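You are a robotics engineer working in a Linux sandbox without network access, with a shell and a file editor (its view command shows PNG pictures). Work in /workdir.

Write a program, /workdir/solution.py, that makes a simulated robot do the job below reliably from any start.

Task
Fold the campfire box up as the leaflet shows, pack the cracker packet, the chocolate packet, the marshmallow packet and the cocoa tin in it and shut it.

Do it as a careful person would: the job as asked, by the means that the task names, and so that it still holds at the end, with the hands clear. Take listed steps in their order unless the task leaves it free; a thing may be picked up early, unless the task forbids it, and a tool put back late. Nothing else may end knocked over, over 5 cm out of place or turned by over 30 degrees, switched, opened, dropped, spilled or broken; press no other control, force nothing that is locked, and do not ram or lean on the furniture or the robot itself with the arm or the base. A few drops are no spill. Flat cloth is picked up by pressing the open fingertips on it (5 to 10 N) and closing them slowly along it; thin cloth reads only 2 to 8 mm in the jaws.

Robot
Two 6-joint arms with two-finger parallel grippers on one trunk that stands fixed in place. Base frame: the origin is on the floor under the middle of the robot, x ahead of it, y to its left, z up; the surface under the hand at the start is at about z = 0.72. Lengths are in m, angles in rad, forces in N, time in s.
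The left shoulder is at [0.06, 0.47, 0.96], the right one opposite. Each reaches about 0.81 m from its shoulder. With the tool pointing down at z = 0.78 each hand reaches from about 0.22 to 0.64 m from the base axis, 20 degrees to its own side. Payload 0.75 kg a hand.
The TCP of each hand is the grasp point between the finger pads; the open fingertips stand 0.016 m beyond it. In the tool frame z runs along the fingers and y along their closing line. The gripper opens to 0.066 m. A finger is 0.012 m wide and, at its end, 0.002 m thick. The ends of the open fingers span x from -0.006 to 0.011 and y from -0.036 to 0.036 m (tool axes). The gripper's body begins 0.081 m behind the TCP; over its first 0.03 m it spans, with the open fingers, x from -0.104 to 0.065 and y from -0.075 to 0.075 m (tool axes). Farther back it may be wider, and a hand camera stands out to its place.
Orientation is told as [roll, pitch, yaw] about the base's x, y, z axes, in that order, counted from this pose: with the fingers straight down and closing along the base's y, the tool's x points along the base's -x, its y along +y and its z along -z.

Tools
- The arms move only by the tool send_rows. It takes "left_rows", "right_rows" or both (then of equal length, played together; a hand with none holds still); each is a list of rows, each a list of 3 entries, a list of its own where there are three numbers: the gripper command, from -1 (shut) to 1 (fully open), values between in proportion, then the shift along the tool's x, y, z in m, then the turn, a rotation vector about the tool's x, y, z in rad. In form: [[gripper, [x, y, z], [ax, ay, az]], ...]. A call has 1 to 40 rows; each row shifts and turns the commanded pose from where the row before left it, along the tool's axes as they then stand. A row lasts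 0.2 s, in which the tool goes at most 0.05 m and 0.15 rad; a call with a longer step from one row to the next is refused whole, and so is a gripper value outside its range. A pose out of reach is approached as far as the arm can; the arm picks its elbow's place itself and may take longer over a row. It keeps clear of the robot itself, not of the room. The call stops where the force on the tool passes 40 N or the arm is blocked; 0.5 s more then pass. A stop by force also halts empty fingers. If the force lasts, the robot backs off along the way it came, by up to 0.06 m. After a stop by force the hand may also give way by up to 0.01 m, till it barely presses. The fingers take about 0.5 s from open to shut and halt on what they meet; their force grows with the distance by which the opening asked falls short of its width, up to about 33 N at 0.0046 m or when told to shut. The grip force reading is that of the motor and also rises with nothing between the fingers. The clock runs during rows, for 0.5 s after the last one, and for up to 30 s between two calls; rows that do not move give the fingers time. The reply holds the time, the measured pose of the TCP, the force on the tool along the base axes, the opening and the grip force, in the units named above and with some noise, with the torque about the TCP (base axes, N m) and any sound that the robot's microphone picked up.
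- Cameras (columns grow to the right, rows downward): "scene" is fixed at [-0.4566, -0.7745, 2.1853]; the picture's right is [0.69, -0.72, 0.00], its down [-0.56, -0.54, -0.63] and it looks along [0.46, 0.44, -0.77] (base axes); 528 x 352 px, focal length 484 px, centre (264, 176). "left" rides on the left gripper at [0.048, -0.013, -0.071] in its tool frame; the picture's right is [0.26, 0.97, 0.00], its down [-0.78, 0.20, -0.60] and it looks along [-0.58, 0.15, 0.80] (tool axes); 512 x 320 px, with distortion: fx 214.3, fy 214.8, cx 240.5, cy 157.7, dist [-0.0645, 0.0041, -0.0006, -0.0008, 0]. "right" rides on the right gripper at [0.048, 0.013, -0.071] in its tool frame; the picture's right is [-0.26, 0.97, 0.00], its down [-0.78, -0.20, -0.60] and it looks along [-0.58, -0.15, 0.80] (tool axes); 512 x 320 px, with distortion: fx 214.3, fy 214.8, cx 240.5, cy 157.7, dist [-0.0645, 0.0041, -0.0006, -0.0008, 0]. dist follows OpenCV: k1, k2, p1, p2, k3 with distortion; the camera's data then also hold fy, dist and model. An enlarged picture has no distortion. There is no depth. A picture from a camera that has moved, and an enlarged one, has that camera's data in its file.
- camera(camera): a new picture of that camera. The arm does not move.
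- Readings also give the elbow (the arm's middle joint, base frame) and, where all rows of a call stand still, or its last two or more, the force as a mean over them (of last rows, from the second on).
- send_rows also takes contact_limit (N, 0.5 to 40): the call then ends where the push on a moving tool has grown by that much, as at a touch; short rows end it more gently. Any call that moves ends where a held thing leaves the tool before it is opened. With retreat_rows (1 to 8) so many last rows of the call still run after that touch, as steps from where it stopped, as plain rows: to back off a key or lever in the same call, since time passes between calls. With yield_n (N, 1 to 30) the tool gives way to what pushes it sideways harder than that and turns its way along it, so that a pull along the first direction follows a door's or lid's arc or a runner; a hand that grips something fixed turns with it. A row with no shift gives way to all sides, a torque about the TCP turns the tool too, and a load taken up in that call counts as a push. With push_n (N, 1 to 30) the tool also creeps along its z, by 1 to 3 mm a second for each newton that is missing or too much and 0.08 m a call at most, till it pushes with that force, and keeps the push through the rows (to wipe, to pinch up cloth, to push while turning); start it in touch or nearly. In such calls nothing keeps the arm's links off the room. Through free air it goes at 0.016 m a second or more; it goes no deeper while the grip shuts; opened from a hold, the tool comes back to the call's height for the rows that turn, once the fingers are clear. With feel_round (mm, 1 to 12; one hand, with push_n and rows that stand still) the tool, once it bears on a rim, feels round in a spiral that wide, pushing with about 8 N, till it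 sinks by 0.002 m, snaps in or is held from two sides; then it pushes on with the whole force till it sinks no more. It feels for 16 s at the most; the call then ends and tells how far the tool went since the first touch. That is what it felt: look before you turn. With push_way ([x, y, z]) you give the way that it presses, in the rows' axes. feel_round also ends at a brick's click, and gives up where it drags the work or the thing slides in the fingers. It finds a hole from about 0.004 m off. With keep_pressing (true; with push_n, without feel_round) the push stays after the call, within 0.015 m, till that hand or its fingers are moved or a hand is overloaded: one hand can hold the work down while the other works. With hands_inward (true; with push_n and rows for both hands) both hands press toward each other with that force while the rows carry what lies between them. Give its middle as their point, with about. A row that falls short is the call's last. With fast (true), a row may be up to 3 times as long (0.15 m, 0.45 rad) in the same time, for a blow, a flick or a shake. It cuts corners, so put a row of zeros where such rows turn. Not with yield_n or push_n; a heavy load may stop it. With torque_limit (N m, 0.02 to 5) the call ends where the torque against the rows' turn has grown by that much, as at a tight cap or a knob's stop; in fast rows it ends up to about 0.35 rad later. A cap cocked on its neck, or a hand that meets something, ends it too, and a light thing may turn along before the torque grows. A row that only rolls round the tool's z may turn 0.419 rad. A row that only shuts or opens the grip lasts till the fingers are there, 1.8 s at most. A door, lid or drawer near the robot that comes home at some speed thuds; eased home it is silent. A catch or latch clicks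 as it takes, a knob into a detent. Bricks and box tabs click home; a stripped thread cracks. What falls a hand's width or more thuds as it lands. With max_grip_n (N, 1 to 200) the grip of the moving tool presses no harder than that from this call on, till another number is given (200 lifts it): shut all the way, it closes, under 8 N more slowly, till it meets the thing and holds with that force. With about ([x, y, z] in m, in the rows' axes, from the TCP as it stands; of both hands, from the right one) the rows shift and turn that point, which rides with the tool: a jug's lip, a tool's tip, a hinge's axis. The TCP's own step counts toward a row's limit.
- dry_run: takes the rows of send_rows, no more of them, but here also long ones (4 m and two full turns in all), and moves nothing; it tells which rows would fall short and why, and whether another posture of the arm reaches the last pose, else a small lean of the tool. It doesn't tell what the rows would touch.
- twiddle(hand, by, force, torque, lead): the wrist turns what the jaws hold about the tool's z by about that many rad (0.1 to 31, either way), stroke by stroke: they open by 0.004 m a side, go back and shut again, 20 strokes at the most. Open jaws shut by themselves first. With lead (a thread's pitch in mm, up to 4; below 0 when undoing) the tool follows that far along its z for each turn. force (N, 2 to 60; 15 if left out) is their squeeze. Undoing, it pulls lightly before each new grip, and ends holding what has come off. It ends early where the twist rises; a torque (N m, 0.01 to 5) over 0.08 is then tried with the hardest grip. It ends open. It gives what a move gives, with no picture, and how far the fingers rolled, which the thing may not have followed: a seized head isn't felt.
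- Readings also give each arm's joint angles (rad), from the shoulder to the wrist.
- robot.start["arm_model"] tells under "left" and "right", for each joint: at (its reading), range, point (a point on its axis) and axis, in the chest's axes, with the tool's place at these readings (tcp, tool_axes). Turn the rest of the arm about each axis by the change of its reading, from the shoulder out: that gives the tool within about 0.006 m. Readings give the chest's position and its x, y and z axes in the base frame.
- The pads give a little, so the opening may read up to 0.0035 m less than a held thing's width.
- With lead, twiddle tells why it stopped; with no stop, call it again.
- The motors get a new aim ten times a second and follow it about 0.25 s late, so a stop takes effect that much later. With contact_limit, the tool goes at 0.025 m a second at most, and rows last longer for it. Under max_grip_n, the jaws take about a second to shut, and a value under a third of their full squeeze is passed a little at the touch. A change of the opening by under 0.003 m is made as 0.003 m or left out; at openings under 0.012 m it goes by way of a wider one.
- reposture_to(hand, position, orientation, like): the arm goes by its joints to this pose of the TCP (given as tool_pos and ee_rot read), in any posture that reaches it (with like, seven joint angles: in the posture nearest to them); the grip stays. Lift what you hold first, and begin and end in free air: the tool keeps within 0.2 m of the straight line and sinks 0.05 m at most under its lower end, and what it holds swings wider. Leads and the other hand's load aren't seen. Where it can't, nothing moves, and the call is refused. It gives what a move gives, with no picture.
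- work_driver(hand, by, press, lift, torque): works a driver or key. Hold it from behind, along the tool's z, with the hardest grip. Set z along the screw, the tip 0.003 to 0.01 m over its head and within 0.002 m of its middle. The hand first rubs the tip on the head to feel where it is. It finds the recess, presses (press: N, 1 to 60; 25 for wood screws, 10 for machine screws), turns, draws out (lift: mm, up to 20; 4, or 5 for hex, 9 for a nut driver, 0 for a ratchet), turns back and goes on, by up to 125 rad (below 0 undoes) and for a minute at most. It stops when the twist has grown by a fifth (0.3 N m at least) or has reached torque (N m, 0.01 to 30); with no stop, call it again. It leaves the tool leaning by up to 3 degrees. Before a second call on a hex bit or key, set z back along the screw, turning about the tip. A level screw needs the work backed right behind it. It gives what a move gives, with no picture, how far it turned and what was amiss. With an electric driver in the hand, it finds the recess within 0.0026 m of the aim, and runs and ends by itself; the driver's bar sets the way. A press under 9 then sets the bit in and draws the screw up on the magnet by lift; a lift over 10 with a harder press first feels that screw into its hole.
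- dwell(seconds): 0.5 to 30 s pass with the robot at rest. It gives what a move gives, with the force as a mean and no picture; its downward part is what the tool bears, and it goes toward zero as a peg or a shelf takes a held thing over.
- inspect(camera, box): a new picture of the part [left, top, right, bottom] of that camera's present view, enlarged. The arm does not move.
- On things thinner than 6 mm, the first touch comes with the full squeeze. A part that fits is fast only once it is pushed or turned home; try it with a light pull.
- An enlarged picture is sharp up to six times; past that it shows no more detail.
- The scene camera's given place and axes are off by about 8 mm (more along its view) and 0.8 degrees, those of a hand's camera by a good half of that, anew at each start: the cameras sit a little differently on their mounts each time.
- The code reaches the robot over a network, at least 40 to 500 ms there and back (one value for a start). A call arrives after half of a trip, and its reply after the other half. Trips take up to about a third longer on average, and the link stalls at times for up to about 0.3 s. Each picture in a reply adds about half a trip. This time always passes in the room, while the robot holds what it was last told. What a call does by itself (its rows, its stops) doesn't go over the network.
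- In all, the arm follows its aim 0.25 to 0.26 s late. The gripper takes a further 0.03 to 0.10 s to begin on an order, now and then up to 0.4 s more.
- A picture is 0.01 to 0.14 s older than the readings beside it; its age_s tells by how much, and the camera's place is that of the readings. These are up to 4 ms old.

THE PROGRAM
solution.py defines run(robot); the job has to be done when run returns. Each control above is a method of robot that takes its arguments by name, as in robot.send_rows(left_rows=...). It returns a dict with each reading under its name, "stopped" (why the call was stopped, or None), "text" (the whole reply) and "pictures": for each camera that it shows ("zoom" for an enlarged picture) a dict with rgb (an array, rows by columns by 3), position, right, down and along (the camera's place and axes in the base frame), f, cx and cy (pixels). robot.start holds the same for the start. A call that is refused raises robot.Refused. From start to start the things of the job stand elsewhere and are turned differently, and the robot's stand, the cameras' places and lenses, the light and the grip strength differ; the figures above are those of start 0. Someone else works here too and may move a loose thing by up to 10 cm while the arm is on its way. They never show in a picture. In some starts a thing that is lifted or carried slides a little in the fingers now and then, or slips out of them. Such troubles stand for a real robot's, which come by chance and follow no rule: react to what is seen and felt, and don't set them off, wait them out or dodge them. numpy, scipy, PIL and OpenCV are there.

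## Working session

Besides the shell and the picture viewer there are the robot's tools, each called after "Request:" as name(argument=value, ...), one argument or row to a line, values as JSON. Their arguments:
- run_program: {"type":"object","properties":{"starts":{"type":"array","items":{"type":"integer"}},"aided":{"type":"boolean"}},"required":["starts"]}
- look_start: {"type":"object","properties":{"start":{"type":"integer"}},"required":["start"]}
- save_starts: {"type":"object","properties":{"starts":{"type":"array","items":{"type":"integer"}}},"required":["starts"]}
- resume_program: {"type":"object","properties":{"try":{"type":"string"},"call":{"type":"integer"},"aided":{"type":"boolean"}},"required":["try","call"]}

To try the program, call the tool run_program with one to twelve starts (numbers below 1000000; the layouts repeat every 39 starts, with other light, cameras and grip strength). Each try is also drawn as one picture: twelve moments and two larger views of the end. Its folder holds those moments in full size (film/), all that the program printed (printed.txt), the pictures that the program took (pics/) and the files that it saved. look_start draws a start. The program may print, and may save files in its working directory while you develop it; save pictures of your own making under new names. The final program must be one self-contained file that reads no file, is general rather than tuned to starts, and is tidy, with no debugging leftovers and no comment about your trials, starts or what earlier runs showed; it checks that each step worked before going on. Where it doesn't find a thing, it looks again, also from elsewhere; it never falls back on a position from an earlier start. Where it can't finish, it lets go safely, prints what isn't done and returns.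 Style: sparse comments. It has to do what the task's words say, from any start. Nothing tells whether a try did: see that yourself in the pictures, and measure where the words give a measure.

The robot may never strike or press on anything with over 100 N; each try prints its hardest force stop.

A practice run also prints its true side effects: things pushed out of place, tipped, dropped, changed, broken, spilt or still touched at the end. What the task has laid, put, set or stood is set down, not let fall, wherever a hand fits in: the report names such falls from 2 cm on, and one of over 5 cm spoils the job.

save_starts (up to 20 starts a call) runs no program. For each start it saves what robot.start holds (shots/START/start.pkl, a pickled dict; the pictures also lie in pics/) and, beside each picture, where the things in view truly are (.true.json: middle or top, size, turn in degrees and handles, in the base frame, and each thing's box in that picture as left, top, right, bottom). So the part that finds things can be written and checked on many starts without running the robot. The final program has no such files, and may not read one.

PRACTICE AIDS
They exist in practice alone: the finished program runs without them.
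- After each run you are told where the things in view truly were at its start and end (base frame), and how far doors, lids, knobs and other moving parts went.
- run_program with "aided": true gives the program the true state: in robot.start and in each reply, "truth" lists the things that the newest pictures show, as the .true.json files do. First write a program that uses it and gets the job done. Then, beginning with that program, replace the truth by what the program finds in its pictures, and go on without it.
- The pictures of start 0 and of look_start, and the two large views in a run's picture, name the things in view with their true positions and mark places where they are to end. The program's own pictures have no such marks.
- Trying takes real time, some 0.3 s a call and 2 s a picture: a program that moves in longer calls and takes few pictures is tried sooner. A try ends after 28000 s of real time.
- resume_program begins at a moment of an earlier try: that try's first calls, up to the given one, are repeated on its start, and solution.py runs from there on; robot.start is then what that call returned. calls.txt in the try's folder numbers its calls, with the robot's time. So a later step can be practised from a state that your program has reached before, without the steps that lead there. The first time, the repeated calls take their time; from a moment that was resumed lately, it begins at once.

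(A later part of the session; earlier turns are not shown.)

```bash
cd /workdir; cat src/e_world.py src/k_pack.py; cat dev/build.py
```

```text
class World:
    """A Kalman filter over the errors of arms and cameras, the places of things and the creases' angles."""

    def __init__(self):
        arm = [0.025, 0.007, 0.008, 0.045, 0.045, 0.04, 0.005, 0.003, 0.003, 0.006, 0.006, 0.003]
        sigmas = {'left': arm, 'right': arm, 'scene': [0.01] * 3 + [0.012] * 3, 'jitter': [0] * 6, 'box': [0] * 3}
        sigmas.update({name: [0] for name in CREASES})
        sigmas.update({name: [0] * 3 for name in ITEMS})
        ends = np.cumsum([len(s) for s in sigmas.values()])
        self.at = {name: np.arange(end - len(s), end) for (name, s), end in zip(sigmas.items(), ends)}
        self.x, self.P = np.zeros(ends[-1]), np.diag(np.concatenate(list(sigmas.values())) ** 2)
        self.kin, self.mount, self.level = {}, {}, {}
        self.table, self.leaflet, self.leaflet_score = np.array([[0.4, 0]] * 2), np.zeros((0, 3)), 0.004

    def __getitem__(self, name):
        return self.x[self.at[name]]

    def guess(self, name, value, sigma):
        i = self.at[name]
        self.x[i], self.P[i], self.P[:, i] = value, 0, 0
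        self.blur(name, sigma)

    def blur(self, name, sigma):
        self.P[self.at[name], self.at[name]] += np.square(sigma)

    def sigma(self, name):
        return np.sqrt(self.P[self.at[name], self.at[name]])

    def angle(self, crease):
        return float(np.degrees(self[crease][0]))

    def expect(self, crease, degrees, sigma=5):
        self.guess(crease, rad(degrees), rad(sigma))

    def suppose(self, creases, angles, sigma, drift=0.0):
        self.blur('box', np.multiply([1, 1, 4], drift))
        for crease, angle in zip(creases, angles):
            self.expect(crease, angle, sigma)

    def point(self, x, y, z=0):
        return np.r_[self['box'][:2], TABLE] + self.way(x, y, z) / 1000

    def way(self, x, y, z=0):
        return rz(self['box'][2]) @ [x, y, z]

    def camera(self, view, x=None):
        x = self.x if x is None else x
        error, jitter = x[self.at[view.hand or 'scene']], x[self.at['jitter']]
        if view.hand is None:
            return view.eye + error[:3], rv(error[3:]) @ view.axes
        p, R = self.kin[view.hand].true(view.q, error)
        Q = R @ rv(error[9:] + jitter[3:])
        offset, turn = self.mount[view.hand]
        return p - TIP_X * R[:, 0] + jitter[:3] + Q @ offset, Q @ turn

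    def solids(self, thing, x=None):
        x = self.x if x is None else x
        place = x[self.at[thing]]
        if thing == 'box':
            return pose_panels(place, [x[self.at[name][0]] for name in CREASES])
        return [(ITEMS[thing].solid, np.r_[place[:2], TABLE + self.level.get(thing, 0)], rz(place[2]))]

    def match(self, view, thing):
        """The state that this view suggests, its covariance, the points matched and those in sight."""
        self.guess('jitter', 0, [0.0004] * 3 + [0.002] * 3 if view.hand else 0)
        names = [view.hand or 'scene', 'jitter', thing] + (CREASES if thing == 'box' else [])
        i = np.concatenate([self.at[name] for name in names])
        i = i[self.P[i, i] > 1e-12]

        def scene(part):
            x = self.x.copy()
            x[i] = part
            return self.camera(view, x), self.solids(thing, x)

        before = self.P[np.ix_(i, i)]
        screens = [solid for other in ('box', *self.level) if thing not in ('box', other) for solid in self.solids(other)]
        mean, cov, count, sight = fit(view, scene, self.x[i], before, card_edges if thing == 'box' else item_edges, screens)
        gain = np.linalg.solve(before + 1e-14 * np.eye(len(i)), self.P[i]).T
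        return self.x + gain @ (mean - self.x[i]), self.P - gain @ (before - cov) @ gain.T, count, sight

    def choose(self, view, thing, suppositions, least=0.75):
        """Keeps the supposition that the view bears out best, if it bears out any."""
        kept, tries = (self.x, self.P), []
        for suppose in suppositions:
            self.x, self.P = kept[0].copy(), kept[1].copy()
            suppose()
            tries.append(self.match(view, thing))
        x, P, count, sight = max(tries, key=lambda t: t[2] ** 3 / t[3] ** 2)
        good = count >= 20 and count > least * sight
        self.x, self.P = (x, (P + P.T) / 2) if good else kept
        return good

    def refutes(self, view):
        """Whether the view shows that the box is not where it is thought to be."""
        kept = self.P.copy()
        self.suppose((), (), 0, 0.004)
        count, sight = self.match(view, 'box')[2:]
        self.P = kept
        print('NOTE refutes', count, sight)  # dev
        return sight >= 20 and count < 0.7 * sight

    def see(self, view, thing='box'):
        return self.choose(view, thing, [lambda: None])

    def follow(self, view, drift, creases=(), states=((),), sigma=6, least=0.8):
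        """Finds the box again after it may have slid, with these creases near one of these states."""
        return any(self.choose(view, 'box', [partial(self.suppose, creases, state, sigma, spread) for state in states], least)
                   for spread in (drift, 3 * drift))

    def plan_view(self, view, height=0.0):
        """The picture laid onto a level plane over the table, cell by cell of GRID."""
        camera = self.camera(view)
        cells = np.dstack([GRID, np.full(GRID.shape[:2], TABLE + height)])
        return sample(view.rgb, view.project(cells, camera))

    def find(self, view, thing):
        """Searches the whole table; a thing that lies on the card is taken to be that much higher."""
        blue = looks_like('table', self.plan_view(view)).astype('u1')
        seen = GRID[cv2.morphologyEx(blue, cv2.MORPH_OPEN, np.ones((7, 7), 'u1')) > 0]
        self.table = np.array([np.vstack([seen, self.table]).min(0), np.vstack([seen, self.table]).max(0)])
        return self.find_box(view) if thing == 'box' else self.find_leaflet(view) if thing == 'leaflet' else self.find_item(view, thing)

    def find_box(self, view):
        sight, angles = np.array([0.4, 0, TABLE]) - self.camera(view)[0], [self[name][0] for name in CREASES]

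        def outlines(yaw):
            panels = [solid.outline @ R[:, :2].T + p for solid, p, R in pose_panels(np.array([0, 0, yaw]), angles)]
            return [panel[:, :2] - (panel[:, 2:] - TABLE) * sight[:2] / sight[2] for panel in panels]

        plan = self.plan_view(view)
        found = scan(looks_like('box', plan) * 1.0 - looks_like('table', plan), outlines, range(0, 360, 3), 100)
        best = found[0][1]
        turned = next(place for _, place in found if np.cos(place[2] - best[2]) < 0)
        return self.choose(view, 'box', [lambda p=p, k=k: self.guess('box', p, np.multiply([0.03, 0.03, 0.08], k))
                                         for p, k in ((best, 0.4), (best, 1), (turned, 0.4))])

    def find_item(self, view, name):
        item, plan = ITEMS[name], self.plan_view(view, ITEMS[name].height)
        within = ((GRID > self.table[0] - 0.02) & (GRID < self.table[1] + 0.02)).all(-1)
        own = cv2.morphologyEx(looks_like(name, plan).astype('u1'), cv2.MORPH_CLOSE, np.ones((3, 3), 'u1')) * within
        ground = (looks_like('table', plan) | looks_like('box', plan)) * (1 - own) * (cv2.blur(own * 1.0, (7, 7)) > 0.1)
        score, place = scan(own - 0.3 * ground, lambda yaw: [item.solid.outline @ rz(yaw)[:2, :2].T],
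                            range(0, 1 if item.round else 180, 10), 22)[0]
        top = item.solid.points * (0.8, 0.8, 0) @ rz(place[2]).T + np.r_[place[:2], TABLE + item.height]
        if score < 0.45 * item.length * item.width or sample(view.rgb, view.project(top, self.camera(view))).any(1).mean() < 0.65:
            return False
        self.level[name] = CARD * covered(self.solids('box'), np.r_[place[:2], 1], -UP[None])[0]
        turns, spread = (0, np.pi / 2)[:1 + (0 < item.length - item.width < 0.01)], [0.008, 0.008, 0.2 * (not item.round)]
        return self.choose(view, name, [lambda t=t: self.guess(name, place + (0, 0, t), spread) for t in turns], 0.6)

    def find_leaflet(self, view):
        """The leaflet leans back from the line where it meets the table."""
        plan, foot = self.plan_view(view), np.array(both([(0.213, 0), (0.213, 0.024)]))[:, ::-1]
        score, place = scan(looks_like('leaflet', plan) * 1.0 - looks_like('table', plan), lambda yaw: [foot @ rz(yaw)[:2, :2].T],
                            range(-26, 27, 2), 64, 0.5, (np.abs(GRID - (0.66, 0)) < (0.15, 0.28)).all(-1))[0]
        if score > self.leaflet_score:
            y, z = np.mgrid[-0.22:0.221:0.02, 0.01:0.275:0.02].reshape(2, -1)
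            points = np.vstack([np.c_[0.15 * z, y, z], np.c_[0.7 * z, y, 0 * z]])
            self.leaflet, self.leaflet_score = points @ rz(place[2]).T + np.r_[place[:2], TABLE], score
        return score > 0.008


def scan(evidence, outlines, yaws, size, surround=1.5, where=True):
    """For each yaw, the score and the place where the outlines cover most evidence and have least round them."""
    evidence, found = np.pad(evidence.astype('f4'), size), []
    for yaw in rad(yaws):
        shape = np.zeros((2 * size + 1,) * 2, 'u1')
        for outline in outlines(yaw):
            cv2.fillConvexPoly(shape, np.int32((outline / CELL + size + 0.5)[:, ::-1]), 1)
        ring = cv2.dilate(shape, np.ones((9, 9), 'u1')) - shape
        score = cv2.matchTemplate(evidence, (shape - surround * ring).astype('f4'), cv2.TM_CCORR) * where
        found.append((score.max() * CELL ** 2, np.r_[GRID[np.unravel_index(score.argmax(), score.shape)], yaw]))
    return sorted(found, key=lambda f: -f[0])


CELL = 0.004
GRID = np.mgrid[0.1:0.92:CELL, -0.72:0.72:CELL].transpose(1, 2, 0)
# Each item's x and y in the box (mm), clear of where the wings come down, and the x at which it has most room to go in.
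SLOTS = {'cracker packet': (-24.5, 35, -24.5), 'cocoa tin': (54, 36, 59),
         'chocolate packet': (30.5, -26, 30.5), 'marshmallow packet': (-46.5, -31, -52)}
SQUEEZE = 5


def placed(hold, place, height=0.0):
    return raised(carried(hold, np.zeros(3), place), height)


def holds(item, opening, square):
    """Costs and tool poses on an item at the origin; square ones fit into the box with it."""
    free, x = not square, np.array([1.0, 0, 0])
    offsets = (0, 0.25 * item.length, -0.25 * item.length)[:3 if free and item.length > 0.08 else 1]
    for yaw, lean, roll, skew, along in product(
            range(0, 360, 30 if item.round else 90), range(-40, 41, 10) if free else (0, 7, -7, 14, -14, 21, -21),
            (0, 7, -7, 14, -14, 20, -20) if free and not item.round else (0,), (0, 15, -15) if free and not item.round else (0,), offsets):
        endwise = yaw % 180 > 0 and not item.round
        if endwise and (square or skew or item.length > 0.06):
            continue
        R = rz(rad(yaw + skew)) @ rv(x * rad(roll)) @ tilted(x, lean, -x)
        depth = min(0.011 + abs(cs(roll)[1]) * 0.02, item.height - 0.004 - abs(cs(roll)[1]) * opening / 2000 - abs(cs(lean)[1]) * 0.006)
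        if depth > abs(cs(roll)[1]) * item.width / 2 + 0.003 and abs(roll) / 20 + abs(skew) / 30 < 1.25:
            tip = np.array([along, 0, TABLE + item.height - depth]) + R[:, 2] * [1, 1, 0] * 0.004
            cost = 0.001 * abs(lean) + 0.005 * abs(roll) + 0.003 * abs(skew) + 2 * abs(along) + 0.12 * endwise
            yield cost, rad(yaw), (tip, R, jaws(opening))


class Packer(Folder):
    def __init__(self, robot):
        super().__init__(robot)
        self.stock = {}

    def plan_move(self, name, goals, lift, square):
        """The arm, the hold and the goal that suit each other best."""
        item, start, options = ITEMS[name], self.world[name], []
        floor = self.world.level[name]
        opening = min(66, 1000 * item.width + (8 if self.in_box(name) else 20))
        avoid = self.obstacles(name)
        for cost, yaw, hold in holds(item, opening, square):
            pick = placed(hold, start, floor)
            for arm in self.arms.values():
                if np.linalg.norm(pick[0] - HAND * pick[1][:, 2] - arm.kin.S) > 0.6:
                    continue
                for rank, goal in enumerate(goals):
                    turn = wrap(2 * (goal[2] - start[2] - yaw)) / 2
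                    for turn in (turn, turn - np.pi * np.sign(turn)):
                        end = np.r_[goal[:2], start[2] + turn]
                        options.append((cost + 0.005 * abs(turn) + 0.003 * rank, arm, carry(hold, start, end, lift), (arm, hold, end)))

        def hindrance(choice):
            path = list(carry(choice[1], start, choice[2], lift))
            return crowding(path[2 * self.in_box(name):3 if square else 6], avoid)

        return roomiest(options, hindrance, 0.5)

    def in_box(self, name):
        return self.world.angle('front') > 45 and np.abs(self.off_slot(name, (0, 0))[:2]).max() < 0.085

    def off_slot(self, name, slot):
        box, place = self.world['box'], self.world[name]
        turn = wrap(2 * (place[2] - box[2])) / 2 * (not ITEMS[name].round)
        return np.r_[(np.r_[place[:2], TABLE] - self.world.point(*slot[:2])) @ rz(box[2])[:, :2], turn]

    def refit(self, view, name, drift):
        spread = np.multiply((1, 1, 12 * (not ITEMS[name].round)), drift)
        return self.world.choose(view, name, [lambda: self.world.blur(name, spread)], 0.6)

    def pick(self, name, goals, lift, square):
        world, width = self.world, 1000 * ITEMS[name].width
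        for _ in range(5):
            arm, hold, _ = self.plan_move(name, goals, lift, square)
            over = lambda by: raised(placed(hold, world[name], world.level[name]), by)
            self.alone(arm)
            self.travel(arm, *over(0.065), clear=lift + 0.005)
            view = self.look(arm)
            if not (self.in_box(name) and self.refit(view, name, 0.004) or world.find(view, name) or self.refit(view, name, 0.006)):
                self.locate(name)
                continue
            chosen, hold, goal = self.plan_move(name, goals, lift, square)
            here, there = arm.pose(), over(0.065)
            if chosen is not arm or np.linalg.norm(there[0] - here[0]) > 0.02:
                continue
            if np.linalg.norm(rotvec(here[1].T @ there[1])) > 0.3:
                self.travel(arm, *there, clear=lift + 0.005)
            self.go({arm: [over(0.055), over(0.03)]}, 0.012, max_grip_n=200)
            if not self.refit(self.look(arm), name, 0.003):
                continue
            with suppress(Stopped):
                self.trace({arm: [over(by) for by in (0.025, 0.017, 0.009, 0)]})
                self.grip(arm, 0, SQUEEZE)
                if width - 5 < arm.opening < min(width + 9, 64):
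                    return arm, (*hold[:2], -1), goal
            self.release(arm)
        raise Failed(f'cannot take the {name}')

    def release(self, arm):
        with suppress(Slipped):
            self.grip(arm, arm.opening + 5.5)
        p, R = arm.pose()
        self.trace({arm: [(p + UP * by, R, None) for by in (0.01, 0.025, 0.06)]})

    def move(self, name, goals, slot=None):
        """Carries an item to one of the goals, or to its slot in the box, and sets it down."""
        world = self.world
        lift = 0.068 if world.angle(SIDES[0]) > 45 else 0.04
        arm, hold, goal = self.pick(name, goals, lift, bool(slot))
        start, box, floor = world[name], world['box'], world.level[name]
        try:
            self.go({arm: [placed(hold, start, lift)]}, 0.012)
            self.go({arm: [placed(hold, place, lift) for place in np.linspace(start, goal, 7)]}, 0.03)
            if not slot:
                way, floor = [(goal, 0.01)], 0
            elif self.box_below(arm, ITEMS[name].solid.points * 1.1 @ rz(goal[2]).T + np.r_[goal[:2], TABLE + lift]):
                floor = CARD
                entry, goal = (np.r_[world.point(x, slot[1])[:2], goal[2] + world['box'][2] - box[2]] for x in slot[::-2])
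                way = [(entry, height) for height in (0.063, 0.052, 0.038, 0.02, 0.006)] + [(goal, 0.003)]
            else:
                self.go({arm: [placed(hold, place, lift) for place in np.linspace(goal, start, 7)]}, 0.03)
                way, goal = [(start, 0.02), (start, 0.008)], start
            self.trace({arm: [placed(hold, place, floor + height) for place, height in way + [(goal, 0)]]}, 0.005, False)
            world.guess(name, goal, [0.002, 0.002, 0.03 * (not ITEMS[name].round)])
            world.level[name] = floor
        except Failed as trouble:
            while not isinstance(trouble, Slipped) and arm.force[2] < 9 and arm.pose(arm.aim)[0][2] > hold[0][2] + 0.002:
                self.go({arm: [(arm.pose(arm.aim)[0] - UP * 0.005,)]})
            world.guess(name, np.r_[arm.pose()[0][:2], goal[2]], 0.02)
        self.release(arm)
        self.stock.pop(name, None)
        if self.in_box(name):
            self.box_below(arm)
        view = self.look(arm)
        if name not in self.take_stock(view) and not world.find(view, name):
            self.locate(name)

    def take_stock(self, view):
        """Notes how far off their slots the items lie that show in the box, and gives their names."""
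        seen = [name for name in SLOTS if self.in_box(name) and self.refit(view, name, 0.003)]
        self.stock.update({name: self.off_slot(name, SLOTS[name]) for name in seen})
        return seen

    def box_below(self, arm, *held):
        world, view, overview = self.world, self.look(arm), self.whole_box()
        view.mask(held, world.camera(view))
        return not world.refutes(overview) and (world.follow(view, 0.003) or world.follow(overview, 0.003))

    def clear_away(self, name, keep_off):
        """Moves an item to a free part of the table that the arms reach well, unless it lies in such a part."""
        world, item = self.world, ITEMS[name]
        others = cKDTree(self.obstacles(name)[:, :2])
        outline = lambda place: item.solid.points[::3, :2] @ rz(place[2])[:2, :2].T + place[:2]
        room = lambda place: min((tree.query(outline(place))[0] - margin).min() for tree, margin in keep_off)
        start, options = world[name], []
        if room(start) >= 0:
            return
        for x, y, yaw in product(np.arange(0.3, 0.57, 0.02), np.arange(0.4, 0.54, 0.015) * np.sign(start[1]), (0, 0.7, -0.7)):
            place = np.array([x, y, yaw])
            points = outline(place)
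            if ((points > world.table[0] + 0.025) & (points < world.table[1] - 0.025)).all():
                spare = min(room(place), others.query(points)[0].min() - 0.04, 0)
                options.append((np.hypot(x - 0.42, abs(y) - 0.45) + 0.02 * abs(yaw) - 20 * spare, place))
        options.sort(key=lambda option: option[0])
        self.move(name, [next(place for _, place in options if place[2] == yaw) for yaw in (0, 0.7, -0.7)])

    def packed(self, name, slack=1):
        off = self.stock.get(name, self.off_slot(name, SLOTS[name]))
        return (np.abs(off) < np.multiply((0.004, 0.007, 0.07), slack)).all()

    def pack(self, name, station):
        world, slot, slack = self.world, SLOTS[name], 1.6 if name in self.stock else 1
        for attempt in range(7):
            if self.packed(name, slack + 0.15 * attempt):
                return
            if attempt and not self.in_box(name):
                self.sighted(None)
                self.shift(station, 2)
            goal = np.r_[world.point(*slot[:2])[:2], world['box'][2]]
            try:
                self.plan_move(name, [goal], 0.068, True)
            except Failed:
                self.locate(name)
                self.clear_away(name, [(cKDTree([world[name][:2]]), 0.07)])
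            self.move(name, [goal], slot)
        raise Failed(f'cannot pack the {name}')


def carry(hold, start, goal, lift):
    for t, height in ((0, 0), (0, lift), (0.33, lift), (0.67, lift), (1, lift), (1, 0)):
        yield placed(hold, start + t * (goal - start), height)
"""python dev/build.py final | dev [ck step]"""
import sys,glob
if sys.argv[1]=='final':
    parts=[''.join(l for l in open(f) if not l.rstrip().endswith('# dev')).strip('\n') for f in sorted(glob.glob('/workdir/src/[a-z]_*.py'))]
    out='\n\n\n'.join(parts)+'\n'
else:
    ck=sys.argv[2] if len(sys.argv)>2 else None; first=int(sys.argv[3]) if ck else 0; last=int(sys.argv[4]) if len(sys.argv)>4 else 8
    out=f'''import sys,os; sys.path.insert(0,'/workdir/dev')
import H
from H import *
def run(robot):
    resumed=robot.start['clock']>1
    j=start(robot,{ck!r} if resumed else None); guard(lambda:job(j,list(STEPS.values())[{first}*resumed:{last}]))
def job(j,steps):
    for step in steps:
        trouble=j.attempt(step)
        if trouble: print('NOTE GAVE UP',step.__name__,trouble); return
        checkpoint(step.__name__); print('NOTE real',time.strftime('%H:%M:%S'),'clock',round(j.reply['clock']))
'''
open('/workdir/solution.py','w').write(out)
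```

```bash
cd /workdir; ls runs | tail -14; cat dev/fl2; dev/fl2 090_start29 478 640 150 | head -120
```

```text
088_start23
089_start23
090_start10
090_start26
090_start28
090_start29
090_start30
090_start31
090_start32
090_start33
090_start34
090_start35
090_start36
090_start37
#!/bin/bash
# like fl but keeps the front creases
awk -v a=$2 -v b=$3 '{ if (match($0,/^#[0-9]+/)) n=substr($0,2,RLENGTH-1)+0; if (n>=a && n<=b) print }' runs/$1/out.txt | sed -E 's/ e\[[^]]*\]//g; s/ T[-0-9.]+//; s/ (lbe|rbe|lfe|rfe|ls|rs|lw|rw|lf|llw|rlw)=[-0-9]+//g' | cut -c1-${4:-170}
#479 1003 travel:park l[-103 585 210] F[4 3 1] o0 b[2 -3 1]  
#480 1007 travel:fold r[3 -160 32] F[1 2 2] o66 b[2 -3 1]  
  VIEW 481 right ok n40 1.00 | b[-0 -3 0]
#482 1008 fold r[3 -160 30] F[-6 -5 2] o66 b[-0 -3 0]  
#483 1010 seat r A[-8.3 8.5 -3.7] B[57.4 4.2] o65.9 S0 F[-1 -2 3] b[-0 -3 0]  
#484 1011 seat r A[-8.1 4.6 -3.7] B[57.7 0.4] o65.9 S0 F[0 -0 10] b[-0 -3 0]  
#485 1012 seat r A[-8.0 4.5 -3.8] B[57.8 0.2] o65.9 S0 F[-1 -1 22] b[-0 -3 0]  
#486 1013 seat r A[-8.0 3.9 -3.1] B[57.8 0.4] o65.9 S0 F[3 2 20] b[-0 -3 0]  
#487 1014 seat r A[-7.8 3.3 -2.6] B[57.6 0.3] o65.5 S0 F[3 1 20] b[-0 -3 0]  
#488 1015 seat r A[-7.8 3.2 -1.9] B[58.0 0.9] o65.9 S0 F[4 2 21] b[-0 -3 0]  
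#489 1016 move r A[-8.0 3.1 -1.7] B[57.9 1.2] o65.9 S0 F[6 5 23] b[-0 -3 0]  
#490 grip A[-7.8 3.2] B[53.4 1.5] o61.2 S9 Fz22 b[-0 -3 0]  
#491 1018 move r A[-7.8 3.2 -1.8] B[53.3 1.3] o61.2 S9 F[5 3 23] b[-0 -3 0]  
#492 grip A[-7.6 3.1] B[53.2 1.6] o60.8 S10 Fz25 wt=1 b[-0 -3 0]  
#493 1026 move r A[-7.9 3.3 9.7] B[51.8 13.4] o60.5 S10 F[7 5 24] iw=7 wt=7 b[-0 -3 0]  
#494 grip A[-7.9 3.3] B[51.7 13.6] o60.5 S10 Fz26 iw=7 wt=7 b[-0 -3 0]  
#495 1028 move r A[-7.8 3.7 18.4] B[49.0 22.5] o59.8 S10 F[10 7 28] iw=12 wt=12 b[-0 -3 0]  
#496 grip A[-7.6 3.7] B[48.6 22.8] o59.4 S10 Fz26 iw=12 wt=12 b[-0 -3 0]  
#497 1036 move r A[-7.6 3.5 25.2] B[41.2 26.5] o54.0 S0 F[8 5 22] wt=1 b[-0 -3 0]  
#498 grip A[-6.3 3.8] B[35.1 23.3] o45.7 S0 Fz20 wt=1 b[-0 -4 -1]  
#499 1040 let_go r A[-9.2 3.7 13.6] B[54.4 19.2] o65.5 S0 F[-7 -6 7] wt=1 b[-0 -2 0]  
#500 1042 let_go r A[-7.5 24.6 13.9] B[56.1 40.3] o65.5 S0 F[-6 -6 -4] wt=1 b[-0 -2 0]  
#501 1044 travel:fold r[2 -161 62] F[1 1 3] o66 wt=1 b[-0 -2 0]  
  VIEW 502 right ok n40 1.00 | wt=1 b[-0 -3 0]
#503 1046 fold r[2 -162 29] F[1 1 3] o66 wt=1 b[-0 -3 0]  
#504 1047 seat r A[-10.0 8.2 -3.7] B[55.4 4.0] o65.5 S0 F[-2 -2 3] wt=1 b[-0 -3 0]  
#505 1048 seat r A[-8.8 4.7 -3.8] B[56.9 0.4] o65.9 S0 F[-0 1 12] wt=1 b[-0 -3 0]  
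#506 1050 seat r A[-8.2 4.6 -3.9] B[56.8 0.2] o65.2 S0 F[-1 -0 24] wt=1 b[-0 -3 0]  
#507 1051 seat r A[-8.2 4.0 -3.3] B[56.9 0.3] o65.2 S0 F[1 3 20] wt=1 b[-0 -3 0]  
#508 1052 seat r A[-8.3 3.2 -2.5] B[56.9 0.3] o65.2 S0 F[0 2 19] wt=1 b[-0 -3 0]  
#509 1053 seat r A[-8.4 3.1 -1.8] B[57.4 0.9] o65.9 S0 F[4 5 21] wt=1 b[-0 -3 0]  
#510 1054 move r A[-8.3 3.0 -1.7] B[57.2 1.0] o65.5 S0 F[3 3 22] wt=1 b[-0 -3 0]  
#511 grip A[-7.6 3.0] B[53.5 1.2] o61.2 S8 Fz22 wt=1 b[-0 -3 0]  
#512 1056 move r A[-7.6 3.0 -1.7] B[53.5 1.2] o61.2 S9 F[3 3 20] wt=1 b[-0 -3 0]  
#513 grip A[-7.5 2.9] B[53.3 1.1] o60.8 S12 Fz23 wt=1 b[-0 -3 0]  
#514 1064 move r A[-7.7 3.5 9.6] B[51.9 13.6] o60.5 S12 F[7 6 23] iw=7 wt=7 b[-0 -3 0]  
#515 grip A[-7.7 3.5] B[51.9 13.6] o60.5 S13 Fz25 iw=7 wt=7 b[-0 -3 0]  
#516 1067 move r A[-7.9 3.4 18.3] B[48.9 22.2] o59.8 S12 F[10 8 28] iw=13 wt=12 b[-0 -3 0]  
#517 grip A[-7.7 3.5] B[48.6 22.2] o59.4 S12 Fz27 iw=13 wt=12 b[-0 -3 0]  
#518 1074 move r A[-7.7 3.8 25.3] B[45.4 28.9] o58.7 S9 F[12 9 28] iw=19 wt=15 b[-0 -3 0]  
#519 grip A[-7.7 3.8] B[45.3 28.9] o58.7 S9 Fz29 iw=20 wt=14 b[-0 -3 0]  
#520 1082 let_go r A[-8.5 3.6 13.6] B[54.9 18.9] o65.2 S0 F[-4 -3 9] iw=6 b[1 -2 0]  
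#521 1084 let_go r A[-6.0 22.9 13.8] B[58.0 38.7] o65.9 S0 F[-7 -6 -4] iw=6 b[1 -2 0]  
#522 1087 travel:fold r[1 -159 64] F[1 1 4] o66 iw=6 b[1 -2 0]  
  VIEW 523 right ok n41 1.00 top=4 | iw=6 b[2 -3 -0]
#524 1088 fold r[1 -161 30] F[2 1 3] o66 iw=6 b[2 -3 -0]  
#525 1090 seat r A[-8.9 8.9 -3.6] B[56.9 4.7] o65.9 S0 F[-2 -2 2] iw=6 b[2 -3 -0]  
#526 1091 seat r A[-8.8 4.6 -3.7] B[57.0 0.4] o65.9 S0 F[-1 0 8] iw=6 b[2 -3 -0]  
#527 1093 seat r A[-8.7 4.5 -3.8] B[57.1 0.1] o65.9 S0 F[0 -1 28] iw=6 b[2 -3 -0]  
#528 1093 seat r A[-8.3 3.9 -3.3] B[57.1 0.1] o65.5 S0 F[2 4 22] iw=6 b[2 -3 -0]  
#529 1094 seat r A[-8.5 3.2 -2.4] B[57.4 0.4] o65.9 S0 F[3 4 19] iw=6 b[2 -3 -0]  
#530 1095 move r A[-8.5 3.2 -2.4] B[57.4 0.5] o65.9 S0 F[4 4 21] iw=6 b[2 -3 -0]  
#531 grip A[-8.2 3.1] B[52.9 0.6] o61.2 S8 Fz21 iw=6 b[2 -4 -0]  
#532 1098 move r A[-8.2 3.1 -2.4] B[52.9 0.6] o61.2 S8 F[3 4 22] iw=6 b[2 -4 -0]  
#533 grip A[-8.1 3.0] B[52.7 0.6] o60.8 S8 Fz24 iw=6 b[2 -4 -0]  
#534 1105 move r A[-8.1 3.4 9.7] B[51.2 13.5] o60.1 S8 F[9 9 25] iw=14 wt=7 b[2 -3 -0]  
#535 grip A[-8.1 3.3] B[51.1 13.5] o60.1 S8 Fz25 iw=14 wt=7 b[2 -3 -0]  
#536 1113 move r A[-8.0 3.6 18.2] B[48.1 22.0] o59.0 S10 F[8 7 24] iw=20 wt=12 b[2 -3 -0]  
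#537 grip A[-7.9 3.5] B[48.1 22.0] o59.0 S10 Fz24 iw=20 wt=12 b[2 -3 -0]  
#538 1121 move r A[-8.2 3.6 25.4] B[44.1 28.5] o58.0 S8 F[9 8 25] iw=28 wt=13 b[2 -3 -0]  
#539 grip A[-8.3 3.7] B[44.0 28.7] o58.0 S8 Fz24 iw=28 wt=13 b[2 -3 -0]  
#540 1129 let_go r A[-9.3 3.7 13.5] B[54.1 18.9] o65.2 S0 F[-3 -4 10] iw=11 b[2 -2 -0]  
#541 1131 let_go r A[-5.0 22.2 13.9] B[58.9 38.0] o65.9 S0 F[-6 -7 -5] iw=11 b[2 -2 -0]  
#542 1134 travel:fold r[0 -162 62] F[1 1 4] o66 iw=11 b[2 -2 -0]  
  VIEW 543 right ok n41 1.00 top=9 | iw=11 b[1 -2 -0]
#544 1139 travel:park r A[110.2 227.4 -2.8] B[112.8 227.3] o65.9 S0 F[-6 0 1] iw=11 b[1 -2 -0]  
#545 1145 travel:hold l[-3 29 16] F[-4 4 4] o0 b[1 -2 -0]  
#546 1147 hold l[-2 29 7] F[-4 6 25] o0 b[2 -4 -0]  
#547 1152 travel:roll_in r A[71.4 48.7 -43.9] B[118.8 3.0] o65.9 S0 F[2 4 4] iw=11 b[2 -5 -0]  
  VIEW 548 right ok n53 1.00 top=10 | iw=11 b[0 -6 -0]
#549 1153 trace r A[70.8 48.2 -44.0] B[118.2 2.4] o65.9 S0 F[3 5 3] iw=11 b[1 -6 -0]  
#550 1154 trace r A[69.5 47.8 -43.9] B[117.0 2.2] o65.9 S0 F[12 8 13] iw=11 b[1 -6 -0]  
#551 1156 trace r A[44.8 48.0 -43.8] B[92.3 2.4] o65.9 S0 F[-2 -0 -1] fw=1 iw=13 wt=1 b[2 -6 -0] ERR stopped in row 3 (left hand): the force on the to
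#552 grip o9.7 S0 Fz3 fw=1 iw=13 wt=1 b[2 -6 -0]  
#553 1159 withdraw l[1 40 82] F[6 -6 -6] o10 fw=1 iw=13 wt=1 b[2 -6 -0]  
#554 grip o65.9 S0 Fz-1 fw=1 iw=13 wt=1 b[2 -6 -0]  
#555 1162 withdraw r[2 -184 75] F[6 2 -6] o66 fw=1 iw=12 wt=1 b[2 -6 -0]  
#556 1167 travel:park l[-98 577 208] F[5 2 0] o10 fw=1 iw=12 wt=1 b[2 -6 -0]  
#557 1168 travel:park r[1 -185 142] F[-0 -1 -5] o66 fw=1 iw=12 wt=1 b[2 -6 -0]  
#559 1174 travel:park r[-331 -200 231] F[1 5 -0] o66 fw=1 iw=12 wt=1 b[2 -6 -0]  
#560 1178 travel:look_from r[5 -126 169] F[-6 -7 -1] o0 fw=1 iw=12 wt=1 b[2 -6 -0]  
  VIEW 562 scene ok n265 1.00 top=5 inner=8 | fw=1 iw=12 wt=1 b[-1 -1 0]
NOTE vacant front 321 7 308
  VIEW 561 right ok n66 0.99 top=5 inner=7 | fw=1 iw=12 wt=1 b[-0 -4 -0]
#563 1188 travel:fold r[-0 -160 32] F[1 1 2] o66 fw=1 iw=12 wt=1 b[-0 -4 -0]  
  VIEW 564 right ok n41 1.00 top=5 inner=10 | fw=1 iw=12 wt=1 b[-0 -3 0]
#565 1190 fold r[-0 -161 56] F[3 3 -5] o66 fw=1 iw=12 wt=1 b[-0 -3 0]  
#566 1192 seat r A[-7.7 14.3 0.1] B[58.2 14.4] o65.9 S0 F[1 1 3] fw=1 iw=12 wt=1 b[-0 -3 0]  
#567 1192 seat r A[-7.5 8.3 0.3] B[58.4 8.7] o65.9 S0 F[5 5 2] fw=1 iw=12 wt=1 b[-0 -3 0]  
#568 1194 seat r A[-9.8 3.4 0.2] B[56.1 3.6] o65.9 S0 F[5 4 4] iw=12 wt=1 b[-0 -3 0]  
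#569 1195 seat r A[-10.6 3.2 -0.5] B[55.3 2.6] o65.9 S0 F[-5 -5 16] iw=12 wt=1 b[1 -3 0]  
#570 1196 move r A[-10.6 3.3 -0.4] B[55.3 2.8] o65.9 S0 F[3 1 18] iw=12 wt=1 b[1 -3 0]  
#571 grip A[-10.1 3.1] B[52.5 2.5] o62.6 S6 Fz18 iw=13 wt=1 b[1 -3 0]  
#572 1203 move r A[-10.1 3.1 -0.5] B[52.5 2.5] o62.6 S7 F[2 0 20] iw=13 wt=1 b[1 -3 0]  
#573 grip A[-10.1 3.1] B[52.5 2.5] o62.6 S6 Fz21 iw=13 wt=1 b[1 -3 0]  
#574 1210 move r A[-10.0 3.0 -0.4] B[52.6 2.6] o62.6 S6 F[-1 -2 19] iw=13 wt=1 b[1 -3 0]  
#575 grip A[-10.0 3.0] B[52.6 2.6] o62.6 S7 Fz20 iw=13 wt=1 b[1 -3 0]  
#576 1212 move r A[-10.0 3.0 -0.4] B[52.6 2.6] o62.6 S6 F[1 -1 18] iw=13 wt=1 b[1 -3 0]  
#577 grip A[-10.0 3.0] B[52.6 2.6] o62.6 S6 Fz19 iw=13 wt=1 b[1 -3 0]  
#578 1215 move r A[-10.3 3.1 9.0] B[50.5 12.8] o61.6 S8 F[4 2 20] iw=20 wt=6 b[1 -3 0]  
#579 grip A[-10.2 3.1] B[50.6 12.8] o61.6 S7 Fz21 iw=20 wt=6 b[1 -3 0]  
#580 1222 move r A[-10.5 3.6 18.1] B[46.6 22.2] o60.1 S8 F[6 4 21] iw=28 wt=10 b[1 -3 0]  
#581 grip A[-10.5 3.5] B[46.6 22.4] o60.1 S7 Fz22 iw=28 wt=10 b[-0 -3 0]  
#582 1230 move r A[-10.5 3.7 25.1] B[42.7 28.6] o58.7 S8 F[9 7 23] iw=35 wt=12 b[-0 -3 0]  
#583 grip A[-10.3 3.8] B[42.4 28.6] o58.3 S8 Fz23 iw=36 wt=11 b[1 -3 0]  
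#584 1238 let_go r A[-10.8 3.7 13.6] B[52.8 19.1] o65.5 S0 F[-6 -6 7] iw=17 b[1 -2 0]  
#585 1240 let_go r A[-8.0 24.2 13.9] B[55.9 40.0] o65.9 S0 F[-7 -5 -5] iw=17 b[1 -2 0]  
#586 1243 travel:fold r[-1 -161 63] F[0 1 3] o66 iw=17 b[1 -2 0]  
  VIEW 587 right ok n40 1.00 top=9 inner=9 | iw=17 b[1 -3 -1]
#588 1248 travel:park r A[107.8 229.2 -1.6] B[110.6 229.1] o65.9 S0 F[-6 -0 0] iw=17 b[1 -3 -1]  
#589 1255 travel:hold l[8 19 48] F[-5 4 4] o0 b[1 -3 -1]  
#591 1257 travel:hold l[-1 31 13] F[-3 4 4] o0 b[1 -3 -1]  
#592 1259 hold l[-0 30 7] F[-7 12 29] o0 b[2 -4 -1]  
#593 1264 travel:roll_in r A[74.0 50.0 -44.0] B[121.4 4.2] o65.9 S0 F[2 4 4] iw=17 b[2 -5 -1]  
  VIEW 594 right ok n51 0.98 top=8 inner=9 | iw=17 b[-0 -6 -1]
#595 1265 trace r A[73.7 48.4 -43.8] B[121.2 2.8] o65.9 S0 F[2 6 3] iw=17 b[-0 -6 -1]  
#596 1266 trace r A[57.1 48.3 -43.8] B[104.6 2.7] o65.9 S0 F[1 4 4] iw=17 b[-0 -6 -1]  
#597 1268 trace r A[48.6 50.2 -44.0] B[96.1 4.5] o65.9 S0 F[3 6 4] iw=17 b[-0 -6 -1]  
#598 1269 trace r A[37.8 56.5 -43.9] B[85.3 10.8] o65.9 S1 F[1 1 -5] fw=4 iw=19 wt=2 b[-0 -6 -1]  
#599 1270 trace r A[32.2 73.1 -43.7] B[79.9 27.6] o65.9 S0 F[1 0 -7] fw=11 iw=22 wt=4 b[-0 -6 -1]  
```

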